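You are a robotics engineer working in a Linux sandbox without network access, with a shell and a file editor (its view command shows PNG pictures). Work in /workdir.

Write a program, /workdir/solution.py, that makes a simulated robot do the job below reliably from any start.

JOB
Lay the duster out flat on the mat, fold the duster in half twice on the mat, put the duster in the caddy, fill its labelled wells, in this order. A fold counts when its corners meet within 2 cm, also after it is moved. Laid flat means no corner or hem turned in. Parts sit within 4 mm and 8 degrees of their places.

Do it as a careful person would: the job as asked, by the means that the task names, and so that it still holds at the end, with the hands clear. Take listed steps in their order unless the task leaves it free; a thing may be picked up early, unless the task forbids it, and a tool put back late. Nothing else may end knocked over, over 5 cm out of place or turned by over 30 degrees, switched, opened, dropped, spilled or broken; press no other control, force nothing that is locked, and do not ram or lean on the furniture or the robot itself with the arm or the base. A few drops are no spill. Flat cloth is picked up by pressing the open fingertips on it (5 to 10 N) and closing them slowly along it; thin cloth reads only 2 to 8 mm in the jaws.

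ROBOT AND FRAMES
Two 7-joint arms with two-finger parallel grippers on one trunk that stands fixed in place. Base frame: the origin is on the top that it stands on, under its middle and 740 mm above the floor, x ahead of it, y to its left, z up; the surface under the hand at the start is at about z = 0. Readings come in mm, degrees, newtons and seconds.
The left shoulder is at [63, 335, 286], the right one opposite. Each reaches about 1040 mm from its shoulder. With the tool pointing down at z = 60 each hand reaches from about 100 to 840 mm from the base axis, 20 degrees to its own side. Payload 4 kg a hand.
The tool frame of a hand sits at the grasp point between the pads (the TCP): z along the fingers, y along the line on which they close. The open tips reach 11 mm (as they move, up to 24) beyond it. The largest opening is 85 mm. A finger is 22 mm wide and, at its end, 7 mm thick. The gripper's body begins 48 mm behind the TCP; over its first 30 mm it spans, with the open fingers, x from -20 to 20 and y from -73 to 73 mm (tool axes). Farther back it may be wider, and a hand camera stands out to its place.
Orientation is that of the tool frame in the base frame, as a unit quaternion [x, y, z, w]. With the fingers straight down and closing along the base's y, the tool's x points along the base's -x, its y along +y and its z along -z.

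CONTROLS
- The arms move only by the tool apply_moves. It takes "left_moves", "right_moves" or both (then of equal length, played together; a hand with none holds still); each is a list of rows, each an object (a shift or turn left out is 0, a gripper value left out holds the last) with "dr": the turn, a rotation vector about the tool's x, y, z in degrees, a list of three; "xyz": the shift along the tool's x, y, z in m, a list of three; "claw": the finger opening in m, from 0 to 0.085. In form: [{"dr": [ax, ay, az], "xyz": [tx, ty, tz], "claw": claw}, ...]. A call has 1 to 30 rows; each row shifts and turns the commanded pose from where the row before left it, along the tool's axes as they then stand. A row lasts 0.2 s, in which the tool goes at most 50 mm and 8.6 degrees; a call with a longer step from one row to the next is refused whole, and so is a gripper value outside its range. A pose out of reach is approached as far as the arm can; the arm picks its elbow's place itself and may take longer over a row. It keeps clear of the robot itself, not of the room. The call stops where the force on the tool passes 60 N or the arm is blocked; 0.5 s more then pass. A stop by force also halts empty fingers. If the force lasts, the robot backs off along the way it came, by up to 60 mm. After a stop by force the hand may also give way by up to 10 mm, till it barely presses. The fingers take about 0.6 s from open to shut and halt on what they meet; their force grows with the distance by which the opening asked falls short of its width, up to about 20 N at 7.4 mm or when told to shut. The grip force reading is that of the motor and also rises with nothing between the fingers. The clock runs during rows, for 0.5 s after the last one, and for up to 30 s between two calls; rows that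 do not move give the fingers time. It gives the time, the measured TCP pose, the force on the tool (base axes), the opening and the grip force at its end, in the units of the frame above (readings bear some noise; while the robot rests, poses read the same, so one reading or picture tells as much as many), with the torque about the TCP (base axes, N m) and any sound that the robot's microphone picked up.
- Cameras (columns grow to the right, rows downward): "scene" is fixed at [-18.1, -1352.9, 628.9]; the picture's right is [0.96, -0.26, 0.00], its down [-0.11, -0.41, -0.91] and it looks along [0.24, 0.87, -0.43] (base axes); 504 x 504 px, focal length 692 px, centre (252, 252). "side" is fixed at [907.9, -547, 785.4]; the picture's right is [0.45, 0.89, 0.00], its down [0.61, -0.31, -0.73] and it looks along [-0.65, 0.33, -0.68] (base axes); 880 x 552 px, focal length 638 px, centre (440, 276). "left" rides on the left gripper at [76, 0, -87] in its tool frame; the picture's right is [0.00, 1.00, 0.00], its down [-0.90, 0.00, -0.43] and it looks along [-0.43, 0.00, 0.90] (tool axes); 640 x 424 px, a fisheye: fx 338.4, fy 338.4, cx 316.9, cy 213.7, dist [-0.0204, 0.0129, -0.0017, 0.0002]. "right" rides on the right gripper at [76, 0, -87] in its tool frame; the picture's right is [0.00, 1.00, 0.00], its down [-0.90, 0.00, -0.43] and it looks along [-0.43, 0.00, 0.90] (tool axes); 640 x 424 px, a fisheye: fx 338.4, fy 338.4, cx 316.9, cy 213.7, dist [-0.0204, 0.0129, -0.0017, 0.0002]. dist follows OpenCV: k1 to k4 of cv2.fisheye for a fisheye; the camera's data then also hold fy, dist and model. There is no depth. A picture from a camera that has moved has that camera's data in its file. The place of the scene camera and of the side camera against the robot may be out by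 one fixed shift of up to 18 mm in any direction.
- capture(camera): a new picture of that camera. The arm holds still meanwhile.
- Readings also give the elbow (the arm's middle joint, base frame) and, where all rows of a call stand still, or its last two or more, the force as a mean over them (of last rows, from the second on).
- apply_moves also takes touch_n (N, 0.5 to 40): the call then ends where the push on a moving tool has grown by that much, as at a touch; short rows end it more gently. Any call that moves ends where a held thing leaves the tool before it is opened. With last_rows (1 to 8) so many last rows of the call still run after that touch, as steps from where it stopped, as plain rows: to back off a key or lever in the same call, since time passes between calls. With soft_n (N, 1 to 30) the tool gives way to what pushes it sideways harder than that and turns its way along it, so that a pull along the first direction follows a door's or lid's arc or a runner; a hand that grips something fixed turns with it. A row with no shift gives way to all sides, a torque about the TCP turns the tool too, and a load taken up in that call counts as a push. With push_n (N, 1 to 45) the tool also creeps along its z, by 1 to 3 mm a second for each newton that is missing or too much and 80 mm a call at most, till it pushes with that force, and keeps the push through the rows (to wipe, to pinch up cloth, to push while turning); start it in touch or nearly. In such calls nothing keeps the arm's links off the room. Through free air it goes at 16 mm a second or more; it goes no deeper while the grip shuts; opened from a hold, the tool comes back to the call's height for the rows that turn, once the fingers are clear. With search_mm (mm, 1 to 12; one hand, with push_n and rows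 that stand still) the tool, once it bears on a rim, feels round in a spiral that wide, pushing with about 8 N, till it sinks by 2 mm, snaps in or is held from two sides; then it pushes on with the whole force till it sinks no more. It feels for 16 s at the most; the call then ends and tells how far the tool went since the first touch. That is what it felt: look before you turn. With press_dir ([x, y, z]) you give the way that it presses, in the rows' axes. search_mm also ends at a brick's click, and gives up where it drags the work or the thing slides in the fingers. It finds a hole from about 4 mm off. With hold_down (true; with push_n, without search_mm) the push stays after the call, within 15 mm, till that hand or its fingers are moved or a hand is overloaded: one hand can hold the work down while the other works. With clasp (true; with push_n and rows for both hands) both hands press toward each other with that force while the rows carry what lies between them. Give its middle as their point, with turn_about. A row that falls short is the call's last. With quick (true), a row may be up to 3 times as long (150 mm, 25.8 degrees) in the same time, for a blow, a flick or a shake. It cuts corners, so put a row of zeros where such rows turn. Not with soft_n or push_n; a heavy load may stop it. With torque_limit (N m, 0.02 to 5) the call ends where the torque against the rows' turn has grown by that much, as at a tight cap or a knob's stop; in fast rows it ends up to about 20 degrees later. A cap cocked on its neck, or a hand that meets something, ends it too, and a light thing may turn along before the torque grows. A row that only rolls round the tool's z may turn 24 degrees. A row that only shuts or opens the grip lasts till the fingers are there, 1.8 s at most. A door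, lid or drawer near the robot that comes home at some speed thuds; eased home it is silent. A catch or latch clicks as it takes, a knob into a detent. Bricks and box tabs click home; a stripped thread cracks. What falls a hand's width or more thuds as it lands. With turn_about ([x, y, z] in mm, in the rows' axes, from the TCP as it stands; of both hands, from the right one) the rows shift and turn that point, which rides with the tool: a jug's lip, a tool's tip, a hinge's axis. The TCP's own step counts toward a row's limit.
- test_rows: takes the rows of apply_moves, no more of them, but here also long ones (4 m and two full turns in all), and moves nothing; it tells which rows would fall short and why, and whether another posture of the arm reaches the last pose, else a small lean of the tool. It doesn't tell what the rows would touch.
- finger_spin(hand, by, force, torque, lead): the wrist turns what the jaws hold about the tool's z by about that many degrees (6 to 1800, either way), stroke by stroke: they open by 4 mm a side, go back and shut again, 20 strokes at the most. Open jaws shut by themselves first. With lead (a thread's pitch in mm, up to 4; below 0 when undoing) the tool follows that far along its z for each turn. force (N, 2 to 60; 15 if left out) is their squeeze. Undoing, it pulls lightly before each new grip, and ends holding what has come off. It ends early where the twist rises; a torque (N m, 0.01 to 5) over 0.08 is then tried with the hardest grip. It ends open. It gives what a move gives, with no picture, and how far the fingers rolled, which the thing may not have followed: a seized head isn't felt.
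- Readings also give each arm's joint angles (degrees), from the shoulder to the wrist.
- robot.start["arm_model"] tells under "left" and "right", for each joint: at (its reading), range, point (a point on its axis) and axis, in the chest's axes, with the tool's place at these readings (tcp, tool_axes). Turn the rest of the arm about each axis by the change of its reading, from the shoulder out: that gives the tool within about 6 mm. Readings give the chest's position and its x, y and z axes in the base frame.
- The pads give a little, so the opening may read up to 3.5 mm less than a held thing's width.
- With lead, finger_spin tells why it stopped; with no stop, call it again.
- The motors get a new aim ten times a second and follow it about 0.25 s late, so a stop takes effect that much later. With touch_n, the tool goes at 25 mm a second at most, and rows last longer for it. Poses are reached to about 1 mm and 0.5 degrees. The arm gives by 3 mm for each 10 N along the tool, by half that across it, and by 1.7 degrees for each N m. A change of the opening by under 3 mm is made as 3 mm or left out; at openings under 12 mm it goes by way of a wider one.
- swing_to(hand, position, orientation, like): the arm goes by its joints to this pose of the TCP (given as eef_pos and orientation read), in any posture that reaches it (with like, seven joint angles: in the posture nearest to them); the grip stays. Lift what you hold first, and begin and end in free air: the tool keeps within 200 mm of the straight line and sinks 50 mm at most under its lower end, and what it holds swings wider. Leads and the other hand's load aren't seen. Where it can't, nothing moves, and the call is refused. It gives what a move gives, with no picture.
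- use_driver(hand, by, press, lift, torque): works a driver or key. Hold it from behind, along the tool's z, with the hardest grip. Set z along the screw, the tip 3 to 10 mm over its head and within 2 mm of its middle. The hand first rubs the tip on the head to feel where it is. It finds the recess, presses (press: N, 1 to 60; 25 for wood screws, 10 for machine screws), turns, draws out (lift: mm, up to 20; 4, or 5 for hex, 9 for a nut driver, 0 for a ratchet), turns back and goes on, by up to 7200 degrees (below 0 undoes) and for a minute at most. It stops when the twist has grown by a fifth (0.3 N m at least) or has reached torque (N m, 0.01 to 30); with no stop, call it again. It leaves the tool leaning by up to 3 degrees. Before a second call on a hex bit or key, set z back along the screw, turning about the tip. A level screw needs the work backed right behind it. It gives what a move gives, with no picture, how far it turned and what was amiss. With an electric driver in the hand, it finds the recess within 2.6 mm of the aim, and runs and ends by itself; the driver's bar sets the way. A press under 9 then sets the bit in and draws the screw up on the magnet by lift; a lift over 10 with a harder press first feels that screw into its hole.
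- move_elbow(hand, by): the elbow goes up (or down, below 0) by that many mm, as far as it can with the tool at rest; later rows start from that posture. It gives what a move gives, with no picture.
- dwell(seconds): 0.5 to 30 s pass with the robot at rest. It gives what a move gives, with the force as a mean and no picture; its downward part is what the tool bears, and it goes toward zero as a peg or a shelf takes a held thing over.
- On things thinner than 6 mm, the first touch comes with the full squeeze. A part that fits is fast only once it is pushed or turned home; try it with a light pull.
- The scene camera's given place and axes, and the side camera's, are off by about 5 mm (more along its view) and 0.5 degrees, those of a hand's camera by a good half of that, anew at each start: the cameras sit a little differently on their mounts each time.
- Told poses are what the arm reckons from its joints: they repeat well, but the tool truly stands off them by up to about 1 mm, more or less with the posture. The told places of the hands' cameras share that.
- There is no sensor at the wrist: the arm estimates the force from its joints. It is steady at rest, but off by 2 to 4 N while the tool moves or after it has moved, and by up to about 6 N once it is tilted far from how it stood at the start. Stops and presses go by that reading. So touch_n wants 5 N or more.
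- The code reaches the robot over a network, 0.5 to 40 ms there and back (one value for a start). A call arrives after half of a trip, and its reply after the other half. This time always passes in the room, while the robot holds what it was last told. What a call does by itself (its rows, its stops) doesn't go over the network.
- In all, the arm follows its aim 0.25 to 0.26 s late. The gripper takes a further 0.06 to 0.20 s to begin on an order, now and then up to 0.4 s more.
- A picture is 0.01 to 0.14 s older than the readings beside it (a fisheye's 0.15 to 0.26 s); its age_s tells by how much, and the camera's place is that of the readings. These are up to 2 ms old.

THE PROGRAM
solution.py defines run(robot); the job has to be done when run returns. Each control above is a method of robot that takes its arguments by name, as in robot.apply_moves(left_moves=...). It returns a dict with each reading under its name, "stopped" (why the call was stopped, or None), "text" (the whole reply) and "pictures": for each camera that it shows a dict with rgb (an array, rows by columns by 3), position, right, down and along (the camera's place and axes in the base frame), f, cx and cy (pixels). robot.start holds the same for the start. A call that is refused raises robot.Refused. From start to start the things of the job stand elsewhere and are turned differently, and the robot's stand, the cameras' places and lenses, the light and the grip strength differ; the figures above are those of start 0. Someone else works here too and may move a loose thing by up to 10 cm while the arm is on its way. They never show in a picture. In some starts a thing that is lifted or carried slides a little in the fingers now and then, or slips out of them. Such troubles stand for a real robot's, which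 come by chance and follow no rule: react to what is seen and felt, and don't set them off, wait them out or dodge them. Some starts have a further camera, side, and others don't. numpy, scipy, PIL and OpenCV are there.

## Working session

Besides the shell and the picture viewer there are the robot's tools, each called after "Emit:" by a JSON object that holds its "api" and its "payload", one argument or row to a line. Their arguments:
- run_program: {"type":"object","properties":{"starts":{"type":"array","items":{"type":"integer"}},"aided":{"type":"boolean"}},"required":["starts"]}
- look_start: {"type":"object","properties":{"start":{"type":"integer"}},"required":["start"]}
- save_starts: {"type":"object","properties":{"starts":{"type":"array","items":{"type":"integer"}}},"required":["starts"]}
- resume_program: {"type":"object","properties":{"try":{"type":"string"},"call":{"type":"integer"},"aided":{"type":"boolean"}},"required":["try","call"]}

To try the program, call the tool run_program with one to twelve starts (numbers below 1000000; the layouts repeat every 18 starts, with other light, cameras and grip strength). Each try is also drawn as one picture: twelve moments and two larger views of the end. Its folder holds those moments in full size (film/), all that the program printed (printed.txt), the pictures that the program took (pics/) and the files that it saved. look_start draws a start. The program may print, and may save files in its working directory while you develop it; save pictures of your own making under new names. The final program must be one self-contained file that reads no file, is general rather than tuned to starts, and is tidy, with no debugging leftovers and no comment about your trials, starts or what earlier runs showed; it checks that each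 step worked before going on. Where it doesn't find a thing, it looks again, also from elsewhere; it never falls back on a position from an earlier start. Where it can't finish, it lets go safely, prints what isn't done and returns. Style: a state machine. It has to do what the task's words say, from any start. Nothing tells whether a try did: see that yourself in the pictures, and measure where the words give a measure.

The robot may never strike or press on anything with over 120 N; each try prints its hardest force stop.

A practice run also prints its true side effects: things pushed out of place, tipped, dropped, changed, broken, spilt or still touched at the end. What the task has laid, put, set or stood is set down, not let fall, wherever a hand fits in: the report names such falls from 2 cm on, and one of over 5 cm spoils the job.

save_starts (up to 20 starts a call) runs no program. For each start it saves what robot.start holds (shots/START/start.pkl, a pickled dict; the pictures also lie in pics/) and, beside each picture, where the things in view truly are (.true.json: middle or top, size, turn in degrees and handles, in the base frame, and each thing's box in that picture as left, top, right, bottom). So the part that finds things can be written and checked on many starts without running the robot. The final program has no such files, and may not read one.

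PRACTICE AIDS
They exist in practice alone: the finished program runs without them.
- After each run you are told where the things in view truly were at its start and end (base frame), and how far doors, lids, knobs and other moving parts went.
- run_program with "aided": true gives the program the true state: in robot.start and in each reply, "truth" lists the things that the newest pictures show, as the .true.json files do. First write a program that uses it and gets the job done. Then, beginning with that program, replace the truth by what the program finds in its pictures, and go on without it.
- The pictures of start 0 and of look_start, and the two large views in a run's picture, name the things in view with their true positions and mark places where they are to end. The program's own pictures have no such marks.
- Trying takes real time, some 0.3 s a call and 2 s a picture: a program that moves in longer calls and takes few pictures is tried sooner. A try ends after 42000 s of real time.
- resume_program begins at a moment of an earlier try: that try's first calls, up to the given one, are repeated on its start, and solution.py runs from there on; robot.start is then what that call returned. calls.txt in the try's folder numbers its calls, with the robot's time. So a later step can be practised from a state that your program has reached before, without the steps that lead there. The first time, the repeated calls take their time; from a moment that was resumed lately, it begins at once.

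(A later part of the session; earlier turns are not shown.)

View /workdir/a.png

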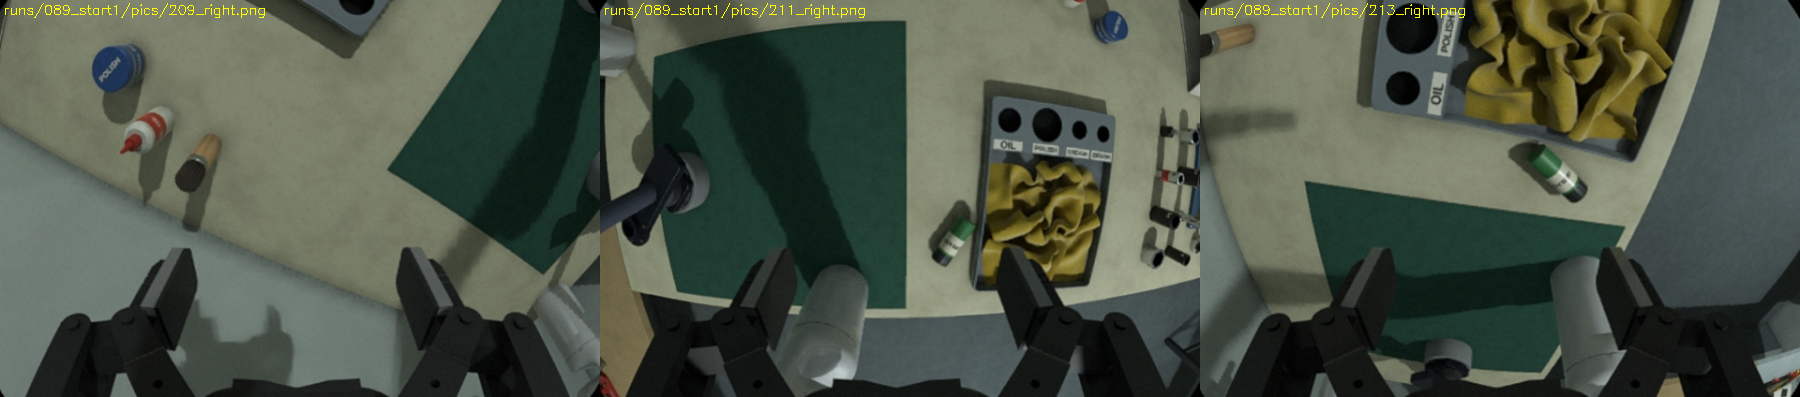

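```bash
cd /workdir && wc -l src/*.py && cat src/p1_core.py
```

```text
  108 src/harness.py
  301 src/p1_core.py
  282 src/p2_view.py
  199 src/p3_items.py
   81 src/p4_cloth.py
  341 src/p5_job.py
  282 src/p6_states.py
 1594 total
"""Lay the duster flat, fold it twice, put it in the caddy and fill the caddy's wells.

Lengths are in mm and angles in degrees.  Once the mat has been found, places are given in the
mat's frame: the origin is its middle, u runs along an edge toward the caddy, v to the left of
that, z up.  Headings count from u toward v.
"""
import dataclasses
import functools
import itertools
import math

import cv2
import numpy as np
from scipy import ndimage, optimize
from scipy.spatial.transform import Rotation

UP = np.array([0.0, 0.0, 1.0])
HANDS = ("left", "right")
CAMERA = np.array([76.0, 0.0, -87.0])      # a hand camera in its tool frame
WRIST = 310.0                              # from the TCP back to the wrist
MAT_TOP = 2.0
CLOTH = 360.0                              # the duster's side
WALL = 425.0                               # the hands stay at lower v than this


class Trouble(Exception):
    """A step did not go as it should."""


# ---------------------------------------------------------------- geometry

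def along(heading):
    """The level unit vector with this heading."""
    return np.array([math.cos(math.radians(heading)), math.sin(math.radians(heading)), 0.0])


def heading_of(vector):
    return math.degrees(math.atan2(vector[1], vector[0]))


def wrap(angle, period=360.0):
    return (angle + period / 2) % period - period / 2


def at(point, z):
    """The point moved to height z."""
    return np.array([point[0], point[1], z], float)


def span(a, b):
    """The level distance between two points."""
    return math.hypot(a[0] - b[0], a[1] - b[1])


def tip_over(toward, angle):
    return Rotation.from_rotvec(along(toward + 90) * math.radians(angle))


def down(camera, lean=0.0, toward=None):
    """Fingers down, the camera on the side given by a heading, the wrist leaning to another."""
    upright = Rotation.from_euler("z", camera + 180, degrees=True) * Rotation.from_quat([0, 1, 0, 0])
    return tip_over(camera if toward is None else toward, lean) * upright


def attitude(rot):
    """The camera's heading, and the lean as a rotation vector in axes turned by that heading."""
    fingers = rot.apply(UP)
    lean = tip_over(heading_of(-fingers), math.degrees(math.atan2(span(fingers, UP), -fingers[2])))
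    camera = heading_of((lean.inv() * rot).apply([1, 0, 0]))
    return camera, Rotation.from_euler("z", -camera, degrees=True).apply(lean.as_rotvec())


def by_tips(tips, rot, gap=0.0):
    """The pose that has the lowest edge of the fingertips at a point."""
    beyond = math.sqrt(57.5 ** 2 - (gap / 2 - 5.5) ** 2) - 33
    tcp = np.asarray(tips, float) - rot.apply(UP) * beyond + UP * 11 * abs(rot.apply([1, 0, 0])[2])
    return tcp, rot


def by_camera(place, rot):
    """The pose that has the hand's camera at a point."""
    return np.asarray(place, float) - rot.apply(CAMERA), rot


class Frame:
    """A level frame, given in the base frame."""

    def __init__(self, origin=(0, 0, 0), heading=0.0):
        self.origin = at(origin, 0)
        self.turn = Rotation.from_euler("z", heading, degrees=True)

    def to_base(self, point):
        return self.origin + self.turn.apply(np.asarray(point, float))

    def from_base(self, point):
        return self.turn.inv().apply(np.asarray(point, float) - self.origin)


# ---------------------------------------------------------------- arms

class Chain:
    """The joints of one arm, in the base frame."""

    def __init__(self, model, chest):
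        self.zero = np.array(model["at"])
        self.limits = np.array(model["range"])
        self.points = np.array(model["point"]) + chest
        self.axes = np.array(model["axis"]) / np.linalg.norm(model["axis"], axis=1)[:, None]
        self.tcp = np.array(model["tcp"]) + chest
        self.tool = Rotation.from_matrix(np.array(model["tool_axes"]).T).as_matrix()

    def forward(self, angles):
        rot, shift, points, axes = np.eye(3), np.zeros(3), [], []
        for point, axis, angle in zip(self.points, self.axes, angles - self.zero):
            points.append(rot @ point + shift)
            axes.append(rot @ axis)
            turn = cv2.Rodrigues(axes[-1] * math.radians(angle))[0]
            rot, shift = turn @ rot, turn @ (shift - points[-1]) + points[-1]
        return rot @ self.tcp + shift, rot @ self.tool, np.array(points), np.array(axes)

    def solve(self, place, rot):
        """Joint angles with the elbow up, and by how much they miss the pose."""
        out = heading_of(place - rot.apply(UP) * WRIST - self.points[0])
        sign = np.sign(self.axes[0][2])
        angles = np.array([sign * out, 20, 0, 100, 0, 60, -sign * wrap(out - heading_of(rot.apply([1, 0, 0])))])
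        goal = rot.as_matrix()
        for _ in range(60):
            tcp, tool, points, axes = self.forward(angles)
            miss = np.r_[place - tcp, 300 * cv2.Rodrigues(goal @ tool.T)[0].ravel()]
            jacobian = np.vstack([np.cross(axes, tcp - points).T, 300 * axes.T])
            inverse = jacobian.T @ np.linalg.inv(jacobian @ jacobian.T + 100 * np.eye(6))
            elbow_up = np.array([0, 0, -0.5 * math.radians(angles[2]), 0, 0, 0, 0])
            change = inverse @ miss + elbow_up - inverse @ (jacobian @ elbow_up)
            change *= min(1.0, 0.4 / max(np.abs(change).max(), 1e-9))
            angles = np.clip(angles + np.degrees(change), self.limits[:, 0], self.limits[:, 1])
            if np.abs(change).max() < 1e-3:
                break
        return angles, np.linalg.norm(miss)


class Arms:
    """Both arms, moved by poses in the work frame."""

    def __init__(self, robot):
        self.robot = robot
        self.now = robot.start
        self.frame = Frame()
        chest = np.array(robot.start["chest position"])
        self.chains = {hand: Chain(robot.start["arm_model"][hand], chest) for hand in HANDS}

    def pose(self, hand):
        return (self.frame.from_base(self.now[hand + "_eef_pos"]),
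                self.frame.turn.inv() * Rotation.from_quat(self.now[hand + "_orientation"]))

    def place(self, hand):
        return self.pose(hand)[0]

    def gap(self, hand):
        return self.now[hand + "_finger_gap"]

    def force(self, hand):
        return self.frame.turn.inv().apply(self.now[hand + "_wrist_force"])

    def foot(self, hand):
        return at(self.frame.from_base(self.chains[hand].points[0]), 0)

    def posture(self, hand, pose):
        return self.chains[hand].solve(self.frame.to_base(pose[0]), self.frame.turn * pose[1])

    def call(self, name, **arguments):
        try:
            self.now = getattr(self.robot, name)(**arguments)
        except self.robot.Refused as refusal:
            raise Trouble(f"a move was refused: {refusal}") from refusal
        return self.now["stopped"]

    def between(self, hand, start, end):
        """The way from one pose to another, as a function of 0 to 1, rolling as the wrist allows."""
        (camera0, lean0), (camera1, lean1) = attitude(start[1]), attitude(end[1])
        out0, out1 = (heading_of(p - rot.apply(UP) * WRIST - self.foot(hand)) for p, rot in (start, end))
        roll = wrap(out1 - out0) + wrap(camera1 - out1) - wrap(camera0 - out0)
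        if abs(wrap(roll)) < 60:
            roll = wrap(roll)

        def pose(share):
            camera = camera0 + roll * share
            lean = Rotation.from_euler("z", camera, degrees=True).apply(lean0 + (lean1 - lean0) * share)
            return start[0] + (end[0] - start[0]) * share, Rotation.from_rotvec(lean) * down(camera)
        return pose

    def move(self, step=45.0, rest=0, slack=12.0, **arguments):
        """Take the hands through lists of (place, rotation[, gap]); None keeps what was.

        Returns True where a touch that was asked for ended the move.
        """
        ways = {hand: arguments.pop(hand) for hand in HANDS if hand in arguments}
        ends = {hand: self.pose(hand) for hand in ways}
        rows = {hand: [] for hand in ways}
        for stage in zip(*ways.values()):
            legs, count = {}, 1
            for hand, (place, rot, *gap) in zip(ways, stage):
                start = ends[hand]
                ends[hand] = (start[0] if place is None else np.asarray(place, float),
                              start[1] if rot is None else rot)
                leg = self.between(hand, start, ends[hand])
                rate = max((leg(s)[1].inv() * leg(s + 0.01)[1]).magnitude() for s in (0, 0.5, 0.99)) * 100
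                count = max(count, math.ceil(np.linalg.norm(ends[hand][0] - start[0]) / step),
                            math.ceil(math.degrees(rate) / 8.2))
                legs[hand] = leg, {"claw": gap[0] / 1000} if gap else {}
            for hand, (leg, claw) in legs.items():
                poses = [leg(i / count) for i in range(count + 1)]
                rows[hand] += [{"xyz": (rot0.inv().apply(place1 - place0) / 1000).tolist(),
                                "dr": (rot0.inv() * rot1).as_rotvec(degrees=True).tolist(), **claw}
                               for (place0, rot0), (place1, rot1) in zip(poses, poses[1:])]
        rows = {hand: some + [{}] * rest for hand, some in rows.items()}
        for first in range(0, len(next(iter(rows.values()))), 30):
            part = {hand + "_moves": some[first:first + 30] for hand, some in rows.items()}
            stopped = self.call("apply_moves", **part, **arguments)
            if stopped and "as much as was asked" in stopped:
                return True
            if stopped:
                raise Trouble(f"a move was stopped: {stopped}")
        for hand, (place, rot) in ends.items():
            reached, turned = self.pose(hand)
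            if np.linalg.norm(reached - place) > slack or (turned.inv() * rot).magnitude() > 0.15:
                raise Trouble("a move fell short of its pose")
        return False

    def go(self, **arguments):
        """Like move, with one pose for a hand."""
        return self.move(**{key: [value] if key in HANDS else value for key, value in arguments.items()})

    def shift(self, **arguments):
        """Like go, with a shift for a hand."""
        return self.go(**{key: (self.place(key) + value, None) if key in HANDS else value
                          for key, value in arguments.items()})

    def jaws(self, **gaps):
        """Set the openings, and wait till the fingers stand."""
        self.go(**{hand: (None, None, gap) for hand, gap in gaps.items()}, rest=1)
        self.await_fingers(gaps)

    def await_fingers(self, gaps):
        for _ in range(3):
            before = {hand: self.gap(hand) for hand in gaps}
            if all(abs(before[hand] - gap) < 4 for hand, gap in gaps.items()):
                break
            self.call("dwell", seconds=0.5)
            if all(abs(before[hand] - self.gap(hand)) < 0.5 for hand in gaps):
                break

    def pinch(self, hands, opening, push=6.0, inward=None):
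        """Press the open fingertips on cloth and shut them slowly.

        With inward, the hand follows so that only the outer finger slides, in that direction.
        """
        gaps = [opening, *np.arange(opening - 5.5, 11.9, -5.5), 0.0]
        arguments = {}
        for hand in hands:
            to_tool = self.pose(hand)[1].inv()
            follow = np.zeros(3) if inward is None else to_tool.apply(inward) / 2000
            closing = [{"claw": gap / 1000, "xyz": (follow * (wider - gap)).tolist()}
                       for wider, gap in zip(gaps, gaps[1:])]
            arguments[hand + "_moves"] = [{}] * 3 + closing + [{}] * 3
            if len(hands) == 1:
                arguments["press_dir"] = to_tool.apply(-UP).tolist()
        stopped = self.call("apply_moves", push_n=push, **arguments)
        if stopped:
            raise Trouble(f"a pinch was stopped: {stopped}")

    def drag(self, **shifts):
        """Press the fingertips on cloth and draw it along by a shift for each hand."""
        count = int(max(map(np.linalg.norm, shifts.values())) / 6) + 1
        steps = {hand: self.pose(hand)[1].inv().apply(shift) / count / 1000 for hand, shift in shifts.items()}
        rows = {hand + "_moves": [{}] * 3 + [{"xyz": step.tolist()}] * count + [{}] for hand, step in steps.items()}
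        stopped = self.call("apply_moves", push_n=5, **rows)
        if stopped:
            raise Trouble(f"a stroke was stopped: {stopped}")

    def swing(self, hand, pose):
        """Go to a pose by the joints, into the posture with the elbow up."""
        stopped = self.call("swing_to", hand=hand, position=self.frame.to_base(pose[0]).tolist(),
                            orientation=(self.frame.turn * pose[1]).as_quat().tolist(),
                            like=self.posture(hand, pose)[0].tolist())
        if stopped:
            raise Trouble(f"a swing was stopped: {stopped}")

    def raise_elbow(self, hand, allowed=45):
        """Bring an elbow that has sunk to one side back up, in free air."""
        if abs(self.now[hand + "_joint angles"][2]) > allowed:
            self.swing(hand, self.pose(hand))

    def reaches(self, hand, pose):
        """Whether the arm has this pose well within its range."""
        chain = self.chains[hand]
        wrist = self.frame.to_base(pose[0] - pose[1].apply(UP) * WRIST)
        if not 262 < np.linalg.norm(wrist - chain.points[1]) < 722:
            return False
        angles, miss = self.posture(hand, pose)
        room = np.minimum(angles - chain.limits[:, 0], chain.limits[:, 1] - angles)
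        return miss < 3 and bool(np.all(room > [5, 5, 5, 2, 5, 8, 18]))
```

```bash
cd /workdir && cat src/p2_view.py
```

```text
# ---------------------------------------------------------------- pictures

class View:
    """A picture of a hand camera, placed in the work frame.

    mount is how the camera truly sits: a shift (mm) and a turn (degrees) in its own axes.
    white is the colour of the lit table, by which the colours are divided.
    """

    def __init__(self, picture, frame, mount=np.zeros(6), white=np.ones(3)):
        self.picture = picture
        told = Rotation.from_matrix(np.array([picture["right"], picture["down"], picture["along"]]).T)
        self.place = frame.from_base(picture["position"] + told.apply(mount[:3]))
        self.axes = (frame.turn.inv() * told * Rotation.from_rotvec(mount[3:], degrees=True)).as_matrix()
        self.focal = np.array([picture["f"], picture.get("fy", picture["f"])])
        self.centre = np.array([picture["cx"], picture["cy"]])
        self.white = np.asarray(white, np.float32)

    def rgb(self):
        return cv2.GaussianBlur(np.asarray(self.picture["rgb"], np.float32), (0, 0), 0.7) / self.white

    def _radius(self, angle):
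        """How far from the centre, in focal lengths, a ray at this angle to the axis lands."""
        if self.picture.get("model") != "fisheye":
            return np.tan(np.minimum(angle, 1.4))
        return angle * np.polyval([*self.picture["dist"][::-1], 1.0], angle ** 2)

    def pixels(self, points):
        local = (np.asarray(points, float) - self.place) @ self.axes
        off = np.hypot(local[..., 0], local[..., 1]) + 1e-9
        scale = self._radius(np.arctan2(off, local[..., 2])) / off
        return self.centre + self.focal * local[..., :2] * scale[..., None]

    def rays(self, pixels):
        flat = (np.asarray(pixels, float) - self.centre) / self.focal
        off = np.linalg.norm(flat, axis=-1, keepdims=True) + 1e-12
        table = np.linspace(0, 1.4, 1400)
        angle = np.interp(off, self._radius(table), table)
        return np.concatenate([flat / off * np.sin(angle), np.cos(angle)], -1) @ self.axes.T

    def hits(self, pixels, z):
        """Where the rays through pixels meet the level z."""
        rays = self.rays(pixels)
        return self.place + rays * ((z - self.place[2]) / np.minimum(rays[..., 2:], -1e-3))

    def sample(self, layer, points, outside):
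        """What a layer of the picture holds where the points of a grid are seen."""
        pixels = self.pixels(points).astype(np.float32)
        return cv2.remap(layer, pixels, None, cv2.INTER_LINEAR, borderValue=(outside,) * 3)

    def colours(self, points):
        return self.sample(self.rgb, points, math.nan)

    def paints(self):
        """For each paint of the items, where the picture shows it."""
        red, green, blue = np.moveaxis(self.rgb, -1, 0)
        masks = {"red": (red > 1.7 * green) & (red > 1.5 * blue) & (red > 0.22),
                 "blue": (blue > 1.5 * green) & (blue > 1.9 * red) & (blue > 0.22),
                 "green": (green > 1.3 * red + 0.02) & (green > 1.2 * blue),
                 "wood": (red > 1.12 * green) & (red < 1.65 * green) & (blue > 0.55 * green)
                 & (blue < 0.92 * green) & (red > 0.27),
                 "dark": (self.rgb.max(-1) < 0.37) & (green < 1.3 * red + 0.02)}
        return {paint: cv2.GaussianBlur(mask.astype(np.float32), (0, 0), 1.0) for paint, mask in masks.items()}

    def edges(self):
        """How clear an edge, from 0 to 1, runs across the picture at each pixel, and up and down it."""
        tones = np.log(self.rgb + 0.1)
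        slopes = (ndimage.gaussian_filter(tones, (1, 1, 0), order=order) for order in ((1, 0, 0), (0, 1, 0)))
        return [np.tanh(np.linalg.norm(slope, axis=-1) / 0.16) for slope in slopes]

    def aim(self, z=0.0):
        return self.hits(self.centre, z)


class Plan:
    """A square of a view redrawn as seen from straight above: rows along u, columns along v."""

    def __init__(self, view, middle, reach, z, pitch=1.0):
        self.pitch, self.z = pitch, z
        self.corner = np.array(middle[:2], float) - reach
        cells = np.arange(int(2 * reach / pitch))
        self.points = self.place(np.stack(np.meshgrid(cells, cells, indexing="ij"), -1))
        self.rgb = view.colours(self.points)
        self.seen = ~np.isnan(self.rgb[..., 0])
        self.rgb[~self.seen] = 0

    def place(self, cells):
        level = self.corner + np.asarray(cells, float) * self.pitch
        return np.concatenate([level, np.full((*level.shape[:-1], 1), self.z)], -1)

    def outlines(self, mask):
        """The outlines of the patches of a mask as (area, points), the largest first."""
        found = cv2.findContours(mask.astype(np.uint8), cv2.RETR_EXTERNAL, cv2.CHAIN_APPROX_NONE)[0]
        return sorted(((cv2.contourArea(c) * self.pitch ** 2, self.place(c[:, 0, ::-1])) for c in found),
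                      key=lambda patch: -patch[0])


def tidy(mask, size=3):
    disc = cv2.getStructuringElement(cv2.MORPH_ELLIPSE, (size, size))
    return cv2.morphologyEx(mask.astype(np.uint8), cv2.MORPH_OPEN, disc) > 0


def is_mat(rgb):
    red, green, blue = np.moveaxis(rgb, -1, 0)
    return (green > 1.35 * red + 0.02) & (blue < 1.45 * green) & (green < 0.7)


def is_cloth(rgb):
    red, green, blue = np.moveaxis(rgb, -1, 0)
    return (blue < 0.8 * green - 0.02) & (red > 1.02 * green) & (red > 0.13)


def fit_line(points, tolerance=2.0):
    """The level line that most of the points lie on: a point of it, its direction, their share."""
    points = np.asarray(points, float)[:, :2]
    picks = points[np.linspace(0, len(points) - 1, min(len(points), 24)).astype(int)]
    best = np.ones(len(points), bool)
    count = 0
    for a, b in itertools.combinations(picks, 2):
        if span(a, b) > 8:
            near = np.abs((points - a) @ along(heading_of(b - a) + 90)[:2]) < tolerance
            if near.sum() > count:
                best, count = near, near.sum()
    middle = points[best].mean(0)
    return at(middle, 0), at(np.linalg.svd(points[best] - middle, full_matrices=False)[2][0], 0), best.mean()


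def crossing(one, other):
    (a, da, _), (b, db, _) = one, other
    return a + da * np.cross(b - a, db)[2] / np.cross(da, db)[2]


def fit_sides(outline, depth):
    """Lines along the four sides of a four-sided outline, those facing about -v, +u, +v and -u."""
    angle = wrap(cv2.minAreaRect(outline[:, :2].astype(np.float32))[2], 90)
    normals = np.array([along(angle + turn) for turn in (-90, 0, 90, 180)])
    heights = outline @ normals.T
    depths = heights.max(0) - heights
    return [fit_line(outline[(depths.argmin(1) == side) & (depths[:, side] < depth)]) for side in range(4)]


def corners_of(sides):
    """The corners at (-u, -v), (+u, -v), (+u, +v) and (-u, +v)."""
    return np.array([crossing(sides[i - 1], sides[i]) for i in range(4)])


def find_mat(view):
    """The middle of the mat and the heading of an edge, or None."""
    plan = Plan(view, view.aim(), 600, MAT_TOP, 2.0)
    patches = [points for area, points in plan.outlines(tidy(is_mat(plan.rgb), 7)) if area > 20000]
    if not patches:
        return None
    sides = fit_sides(np.vstack(patches), 10)
    corners = corners_of(sides)
    edges = np.roll(corners, -1, 0) - corners
    lengths = np.linalg.norm(edges, axis=1)
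    if lengths.min() < CLOTH or np.ptp(lengths) > 0.06 * lengths.max():
        return None
    first = heading_of(edges[0])
    return corners.mean(0), first + np.mean([wrap(heading_of(edge) - first, 90) for edge in edges])


# ---------------------------------------------------------------- the caddy

class Caddy:
    """Where the caddy stands: the middle of its tray and the heading of its row of wells."""

    TRAY = 112.0                 # half the tray's inner width
    FLOOR, TOP = 4.0, 26.0
    ROW = 159.0                  # the wells' row lies this far to the left of the tray's middle
    WELLS = {"oil": (-85.8, 38.0), "polish": (-21.8, 55.0), "grease": (39.2, 32.0), "brush": (90.4, 29.0)}

    def __init__(self, middle, heading):
        self.middle, self.heading = at(middle, 0), heading

    def place(self, ahead, left, z=0.0):
        return self.middle + along(self.heading) * ahead + along(self.heading + 90) * left + UP * z

    def local(self, points):
        return (points - self.middle) @ np.array([along(self.heading), along(self.heading + 90), UP]).T

    def well(self, name):
        return self.place(self.WELLS[name][0], self.ROW, self.TOP)

    def distance(self, points):
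        """The level distance of points from the caddy's outline, below 0 inside it."""
        over = np.abs(self.local(points)[..., :2] - [0, 39]) - [116, 155]
        return np.linalg.norm(np.maximum(over, 0), axis=-1) + np.minimum(over.max(-1), 0)

    @classmethod
    def through(cls, wells):
        """The caddy that has its wells, two at least, at the given places."""
        offsets = [cls.WELLS[name][0] for name in wells]
        row, start = np.polyfit(offsets, np.array(list(wells.values())), 1)
        heading = heading_of(row)
        start += (row - along(heading)) * np.mean(offsets)
        return cls(start - along(heading + 90) * cls.ROW, heading)


def trace_disc(view, middle, diameter):
    """The middle of a level disc near a point that is darker than its surroundings, or None."""
    spokes = np.array([along(angle) for angle in np.arange(0, 360, 6.0)])
    terms = np.c_[spokes[:, :2], np.ones(len(spokes))]
    pixel = max(0.5, np.linalg.norm(view.place - middle) / view.focal[0])
    for width in (min(7.0, 0.3 * diameter), 2 + 1.5 * pixel):
        radii = diameter / 2 + np.arange(-width, width + 0.1, 0.2)
        grey = view.colours(middle + spokes[:, None] * radii[:, None]).min(-1)
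        good = ~np.isnan(grey).any(1) & (grey[:, 0] < 0.65 * grey[:, -1])
        rise = ndimage.gaussian_filter1d(np.nan_to_num(grey), 3, axis=1, order=1, mode="nearest")
        peak = np.maximum(rise - 0.6 * rise.max(1, keepdims=True), 0) + 1e-12
        edge = peak @ radii / peak.sum(1)
        for tolerance in (3.0, 2 * pixel, 1.4 * pixel, pixel):
            if good.mean() < 0.55:
                return None
            fit = np.linalg.lstsq(terms[good], edge[good], rcond=None)[0]
            good &= np.abs(terms @ fit - edge) < tolerance + span(fit, (0, 0)) ** 2 / diameter
        middle = middle + at(fit, 0)
    return middle if abs(2 * fit[2] - diameter) < 3 + 2 * pixel else None


def trace_wells(view, caddy):
    traced = {name: trace_disc(view, caddy.well(name), size) for name, (_, size) in Caddy.WELLS.items()}
    return {name: middle for name, middle in traced.items() if middle is not None}


def find_wells(view, least=3):
    """The middles of the open wells by name; empty where fewer than least are seen."""
    plan = Plan(view, view.aim(Caddy.TOP), 450, Caddy.TOP)
    grey = plan.rgb.mean(-1)
    around = cv2.morphologyEx(grey, cv2.MORPH_CLOSE, np.ones((65, 65), np.uint8))
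    holes = []
    for share in (0.55, 0.4, 0.25):
        for area, points in plan.outlines(tidy(plan.seen & (grey < share * around), 9)):
            middle, radius = cv2.minEnclosingCircle(points[:, :2].astype(np.float32))
            if 11 < radius < 32 and area > 0.75 * math.pi * radius ** 2:
                if all(span(middle, other) > 8 for other, _ in holes):
                    holes.append((at(middle, Caddy.TOP), 2 * radius))
    best = {}
    for pair in itertools.permutations(holes, 2):
        for names in itertools.combinations(Caddy.WELLS, 2):
            offsets, sizes = zip(*(Caddy.WELLS[name] for name in names))
            if (abs(span(pair[0][0], pair[1][0]) - (offsets[1] - offsets[0])) < 5
                    and all(abs(hole[1] - size) < 6 for hole, size in zip(pair, sizes))):
                traced = trace_wells(view, Caddy.through({n: hole[0] for n, hole in zip(names, pair)}))
                if len(traced) > len(best):
                    best = traced
    return best if len(best) >= least else {}


def calibrate(pictures, frame):
    """How the camera sits on its mount, from the wells seen from several sides, and the misfit in mm."""
    sightings = []
    for picture in pictures:
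        view = View(picture, frame)
        wells = find_wells(view)
        if wells:
            sightings.append((picture, list(wells), view.pixels(list(wells.values()))))
            caddy = Caddy.through(wells)
    if len(sightings) < 3:
        return np.zeros(6), math.inf

    def misses(unknown):
        moved = Caddy(caddy.middle[:2] + unknown[6:8], caddy.heading + unknown[8])
        found = [View(picture, frame, unknown[:6]).hits(pixels, Caddy.TOP) - [moved.well(n) for n in names]
                 for picture, names, pixels in sightings]
        return np.r_[np.vstack(found)[:, :2].ravel(), unknown[:6] * [0.15, 0.15, 0.1, 1, 1, 1]]

    best = optimize.least_squares(misses, np.zeros(9))
    return best.x[:6], math.sqrt(np.mean(best.fun[:-6] ** 2))


def table_colour(views, caddy):
    """The colour of the lit table behind the wells."""
    grid = np.array([[caddy.place(ahead, left) for ahead in range(-110, 111, 5)] for left in range(215, 300, 5)])
    colours = np.vstack([view.colours(grid).reshape(-1, 3) for view in views])
    colours = colours[~np.isnan(colours[:, 0])]
    light = colours.sum(1)
    low, high = np.percentile(light, [70, 90])
    return np.median(colours[(light >= low) & (light <= high)], 0)
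```

```bash
cd /workdir && cat src/p3_items.py src/p4_cloth.py
```

```text
# ---------------------------------------------------------------- the things for the wells

@dataclasses.dataclass(frozen=True)
class Item:
    """A round thing: its size, the height to grip it at and its painted bands."""

    width: float
    height: float
    grip: float
    bands: tuple        # (paint, from, to, radius, whether its upper face shows)
    rings: tuple        # (height, radius) of its ends and of the edges between its colours


ITEMS = {
    "polish": Item(52, 46, 46, (("blue", 6, 46, 26, True),),
                   ((5.5, 25.5), (31, 25.5), (33, 26), (46, 26))),
    "grease": Item(30, 80, 54, (("green", 0, 28, 14, False), ("dark", 61, 80, 15, True)),
                   ((0.5, 14), (29, 14), (58, 14), (61, 15), (80, 15))),
    "brush": Item(26, 106, 66, (("wood", 0, 66, 13, False), ("dark", 79, 106, 12.5, True)),
                  ((0, 13), (66.5, 13), (79.5, 12.6), (104, 12.6))),
    "oil": Item(35, 108, 62, (("red", 29, 62, 17.5, False), ("red", 75, 89, 7, True)),
                ((0, 17.5), (29, 17.7), (62.5, 17.7), (75, 7), (89, 7))),
}


def unit(vectors):
    return vectors / (np.linalg.norm(vectors, axis=-1, keepdims=True) + 1e-9)


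def ring(radius, angles, height):
    return [at(along(angle) * radius, height) for angle in angles]


def facing_frames(view, points, axes):
    """For each axis through a point, axes that run toward the camera, sideways and along it."""
    sight = view.place - points
    front = unit(sight - axes * (sight * axes).sum(-1, keepdims=True))
    return np.stack([front, np.cross(axes, front), axes], 1)


def painted(view, paint, feet, frames, marks):
    """For each pose, the share of the marks that are seen on a paint."""
    return view.sample(view.paints[paint], feet[:, None] + np.array(marks) @ frames, 0.0).mean(1)


def band_contrast(view, band, feet, axes):
    """For each pose, how much more of a band's paint lies inside its outline than around it.

    Also gives the band's apparent size as a weight.
    """
    paint, start, end, radius, capped = band
    sight = view.place - (feet + axes * end)
    distance = np.linalg.norm(sight, axis=-1)
    facing = (sight * axes).sum(-1) / distance
    share = functools.partial(painted, view, paint, feet, facing_frames(view, feet + axes * end, axes))
    heights = np.linspace(start + 3, end - 2, 4)
    weight = (end - start) * 2 * radius * np.sqrt(1 - np.minimum(facing ** 2, 1))
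    total = weight * (share([m for z in heights for m in ring(radius, (-55, -20, 20, 55), z)])
                      - share([m for z in heights for m in ring(radius + 3.5, (-90, 90), z)]))
    if capped:
        face = math.pi * radius ** 2 * np.maximum(facing, 0)
        total += face * (share(ring(radius - 3, range(0, 360, 45), end))
                         - share(ring(radius + 3.5, range(90, 271, 30), end)))
        weight = weight + face
    return total / distance, weight / distance


def likeness(views, item, feet, axes):
    """How well, up to 1, the views show an item with its foot and axis at each of these poses."""
    def overall(shares):
        return (shares.mean(0) + shares.min(0)) / 2

    found = np.array([[band_contrast(view, band, feet, axes) for view in views] for band in item.bands])
    totals, weights = found[:, :, 0], found[:, :, 1]
    return (overall(totals.sum(1) / (weights.sum(1) + 0.1)) + overall(totals / (weights + 0.1)).max(0)) / 2


def level_grid(middle, reach, pitch):
    steps = np.arange(-reach, reach + pitch / 2, pitch)
    return np.stack(np.meshgrid(steps, steps, [0.0]), -1).reshape(-1, 3) + middle


def find_standing(views, item, middle, reach, ground):
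    """The likeliest foot and axis of an upright item, and its likeness; ground gives the height at places."""
    for reach, pitch in ((reach, 4.0), (5.0, 0.5)):
        feet = level_grid(middle, reach, pitch)
        feet[:, 2] = ground(feet)
        scores = np.concatenate([likeness(views, item, some, np.tile(UP, (len(some), 1)))
                                 for some in np.array_split(feet, len(feet) // 8000 + 1)])
        near = (scores > scores.max() - 0.03) & (np.linalg.norm(feet - feet[scores.argmax()], axis=1) < 6)
        middle = feet[near].mean(0)
    return middle, UP, scores.max()


def find_lying(views, item, middle, reach, ground):
    """The same for an item that lies on its side."""
    paint, start, end, radius, _ = item.bands[0]
    steps = np.arange(-reach, reach + 1, 4.0)
    cells = np.stack([*np.meshgrid(steps, steps), np.zeros((len(steps),) * 2)], -1) + middle
    cells[..., 2] = ground(cells) + item.width / 2
    seen = np.mean([view.sample(view.paints[paint], cells, 0.0) for view in views], 0)
    blobs = ndimage.gaussian_filter(seen, radius / 8) - ndimage.gaussian_filter(seen, radius / 2)
    centres = cells.reshape(-1, 3)[np.argsort(-blobs, axis=None)[:250]]
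    headings = np.arange(0, 360, 12.0)
    for _ in range(2):
        axes = np.repeat([along(heading) for heading in headings], len(centres), 0)
        feet = np.tile(centres, (len(headings), 1)) - axes * (start + end) / 2
        scores = likeness(views, item, feet, axes)
        near = (scores > scores.max() - 0.02) & (axes @ axes[scores.argmax()] > 0.95)
        near &= np.linalg.norm(feet - feet[scores.argmax()], axis=1) < 12
        foot, axis = feet[near].mean(0), unit(axes[near].mean(0))
        centres = level_grid(foot + axis * (start + end) / 2, 7, 1.0)
        headings = heading_of(axis) + np.arange(-12, 13, 2.0)
    return foot, axis, likeness(views, item, foot[None], axis[None])[0]


def edge_match(view, item, feet, axes, blur):
    """For each pose of an item that runs up and down in the picture, how well edges lie on its outline."""
    level, upright = (cv2.GaussianBlur(edges, (0, 0), blur) for edges in view.edges)
    frames = facing_frames(view, feet, axes)

    def found(edges, marks):
        return view.sample(edges, feet[:, None] + np.array(marks) @ frames, 0.0).mean(1)

    distance = np.median(np.linalg.norm(np.cross(view.place - feet, axes), axis=-1))
    flank = math.degrees(math.acos(min(0.9, item.width / 2 / distance)))
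    sides = [mark for (low, radius), (high, upper) in zip(item.rings, item.rings[1:]) if abs(upper - radius) < 2
             for z in np.arange(low + 2, high - 1, 4) for mark in ring(radius, (-flank, flank), z)]
    total = 2 * found(upright, sides)
    for height, radius in item.rings:
        total += found(level, ring(radius, range(-48, 49, 8), height))
    for sign, (height, radius) in ((-1, item.rings[0]), (1, item.rings[-1])):
        faced = sign * ((view.place - feet - axes * height) * axes).sum(-1) > 0
        total += faced * found(level, ring(radius, range(132, 229, 8), height))
    paint, start, end, radius, _ = item.bands[0]
    within, beyond = (found(view.paints[paint], [mark for z in heights for mark in ring(radius, (-25, 25), z)])
                      for heights in (np.linspace(start + 3, end - 3, 6), [start - 7, start - 14]))
    aslant = np.linalg.norm(np.cross(unit(view.place - feet - axes * item.grip), axes), axis=-1)
    return (total / (len(item.rings) + 3) + 0.15 * within - 0.3 * beyond) * np.minimum(aslant / 0.2, 1)


def find_held(view, item, pose, hold):
    """How an item sits between the fingers now, given how it sat: its foot and axis in the tool frame."""
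    place, rot = pose
    foot, axis = hold
    pivot = foot - axis * (foot @ axis)
    ways = np.array([np.cross([0, 1, 0], axis), -axis])
    best = np.array([0.0, 9.0, 0.0])
    for pitch, counts, blur in ((1.5, (8, 12, 14), 2.2), (0.4, (8, 14, 8), 0.6)):
        ranges = [np.arange(-count, count + 1) * pitch * scale for count, scale in zip(counts, (1, 1, 1.4))]
        changes = np.stack(np.meshgrid(*ranges), -1).reshape(-1, 3) + best
        turns = Rotation.from_euler("y", changes[:, 2:], degrees=True)
        feet, axes = pivot + turns.apply(foot - pivot) + changes[:, :2] @ ways, turns.apply(axis)
        scores = edge_match(view, item, place + rot.apply(feet), rot.apply(axes), blur)
        chosen = np.argmax(scores - np.abs(changes) @ [0.006, 0.001, 0.001] + 0.015 * np.minimum(changes[:, 1], 0))
        best = changes[chosen]
    return feet[chosen], axes[chosen]


# ---------------------------------------------------------------- room for the hand

def box_points(middle, half):
    axes = [np.linspace(-size, size, int(size / 5) + 2) for size in half]
    grid = np.stack(np.meshgrid(*axes), -1).reshape(-1, 3)
    return grid[np.isclose(np.abs(grid), half).any(1)] + middle


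@functools.cache
def hand_points(gap):
    """Points on the outside of a hand, in its tool frame."""
    wrist = [at(along(angle) * 44, z) for angle in range(0, 360, 20) for z in range(-330, -90, 15)]
    fingers = [box_points([0, side * (gap / 2 + 5), -8], [11, 5, 31]) for side in (-1, 1)]
    return np.vstack([*fingers, wrist, box_points([0, 0, -42], [15, 40 + gap / 3, 10]),
                      box_points([0, 0, -76], [20, 64 + gap / 9, 26]), box_points([81, 0, -97], [25, 21, 20]),
                      box_points([58, 0, -128], [22, 8, 22]), box_points([56, 0, -195], [18, 47, 20])])


def item_points(item, foot, axis):
    """Points on the outside of an item."""
    turn = Rotation.align_vectors([axis], [UP])[0]
    return foot + turn.apply([mark for z in np.linspace(0, item.height, 6)
                              for mark in ring(item.width / 2, range(0, 360, 30), z)])


def room(points, posts, caddy, heap):
    """The least distance of points from upright posts (foot, radius, height), the caddy and the wall.

    heap is how high the duster rises in the caddy's tray.
    """
    def outside(level, above):
        return np.where((level > 0) & (above > 0), np.hypot(level, above), np.maximum(level, above)).min()

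    heights = points[:, 2]
    gaps = [outside(np.linalg.norm((points - foot)[:, :2], axis=1) - radius, heights - height)
            for foot, radius, height in posts]
    in_tray = np.abs(caddy.local(points)[:, :2]).max(1) - Caddy.TRAY
    rim = np.maximum(caddy.distance(points), -in_tray)
    return min(*gaps, outside(rim, heights - Caddy.TOP), outside(in_tray, heights - heap),
               WALL - points[:, 1].max())
# ---------------------------------------------------------------- the duster

OUTWARD = np.array([[-1.0, -1, 0], [1, -1, 0], [1, 1, 0], [-1, 1, 0]])      # toward each corner


class Shape:
    """The duster's outline from above, with its corners at (-u, -v), (+u, -v), (+u, +v) and (-u, +v)."""

    def __init__(self, area, outline):
        self.area, self.outline = area, outline
        turn = wrap(cv2.minAreaRect(outline[:, :2].astype(np.float32))[2], 90)
        diagonals = Rotation.from_euler("z", turn, degrees=True).apply(unit(OUTWARD))
        corners, bluntness = [], []
        for diagonal in diagonals:
            depth = (outline @ diagonal).max() - outline @ diagonal
            corners.append(outline[depth < 1.5].mean(0) + diagonal * 2)
            bluntness.append(np.ptp(outline[depth < 6] @ np.cross(UP, diagonal)))
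        self.corners, self.bluntness = np.array(corners), np.array(bluntness)
        self.middle = self.corners.mean(0)
        self.sides = np.linalg.norm(np.roll(self.corners, -1, 0) - self.corners, axis=1)

    def measures(self, length, width, tolerance):
        """Whether it is a whole rectangle of this size along u and v."""
        return (np.abs(self.sides - [length, width] * 2).max() < tolerance
                and self.area > 0.9 * (length - tolerance / 2) * (width - tolerance / 2))


def cloth_mask(plan):
    mask = tidy(is_cloth(plan.rgb), 3)
    return cv2.morphologyEx(mask.astype(np.uint8), cv2.MORPH_CLOSE, np.ones((5, 5), np.uint8)) > 0


def find_cloth(view, middle, reach, z):
    """The shape of the duster, lying at about height z, or None."""
    plan = Plan(view, middle, reach, z)
    patches = plan.outlines(cloth_mask(plan))
    return Shape(*patches[0]) if patches and patches[0][0] > 6000 else None


def cloth_tip(view, middle, reach, z, heading):
    """The point of the duster near a place that lies farthest toward a heading, or None."""
    plan = Plan(view, middle, reach, z, 0.7)
    patches = [points for area, points in plan.outlines(cloth_mask(plan)) if area > 200]
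    if not patches:
        return None
    points = np.vstack(patches)
    tip = points[np.argmax(points @ along(heading))]
    return tip if np.abs(tip - middle)[:2].max() < reach - 3 else None


def across(roll, lean_u, lean_v=0.0):
    """Jaws closing along u and the camera toward +v, then leant toward +u and +v and rolled."""
    return tip_over(90, lean_v) * down(90, lean_u, 0) * Rotation.from_euler("z", -roll, degrees=True)


# The second fold turns the strip's end over like a page.  Each entry gives the fingertips' distance
# along u from the fold, their height, and the arguments of across.
PAGE = {
    "right": [(135, 45, 5, 50, 0), (105, 75, 15, 42, -5), (60, 105, 32, 18, -10), (0, 120, 40, -15, -10),
              (-65, 98, 30, -38, -8), (-112, 55, 20, -45, -5), (-143, 15, 12, -45, 0)],
    "left": [(135, 45, 0, -10, 0), (105, 70, 0, -12, 0), (62, 100, 0, -10, 0), (10, 115, 0, -5, 0),
             (-55, 95, 0, -5, 0), (-106, 55, 0, -5, 0), (-143, 15, 0, -5, 0)],
}
PAGE_V = {"right": 24.0, "left": 148.0}        # each hand's distance from the hems


def page_poses(corner, first, last):
    """Both hands' poses on a part of the way over, given the hems' corner that lies still."""
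    return {hand: [by_tips([corner[0] + CLOTH / 2 + u, corner[1] + PAGE_V[hand], z], across(*angles))
                   for u, z, *angles in PAGE[hand][first:last]] for hand in HANDS}


def side_by_side(middle, heading, distance, left, right):
    """Poses for the two hands' fingertips on a level line, the right one toward the heading."""
    half = along(heading) * distance / 2
    return by_tips(middle - half, left), by_tips(middle + half, right)


def both(pairs):
    """Pairs of poses as the arguments of a move."""
    return dict(zip(HANDS, map(list, zip(*pairs))))
```

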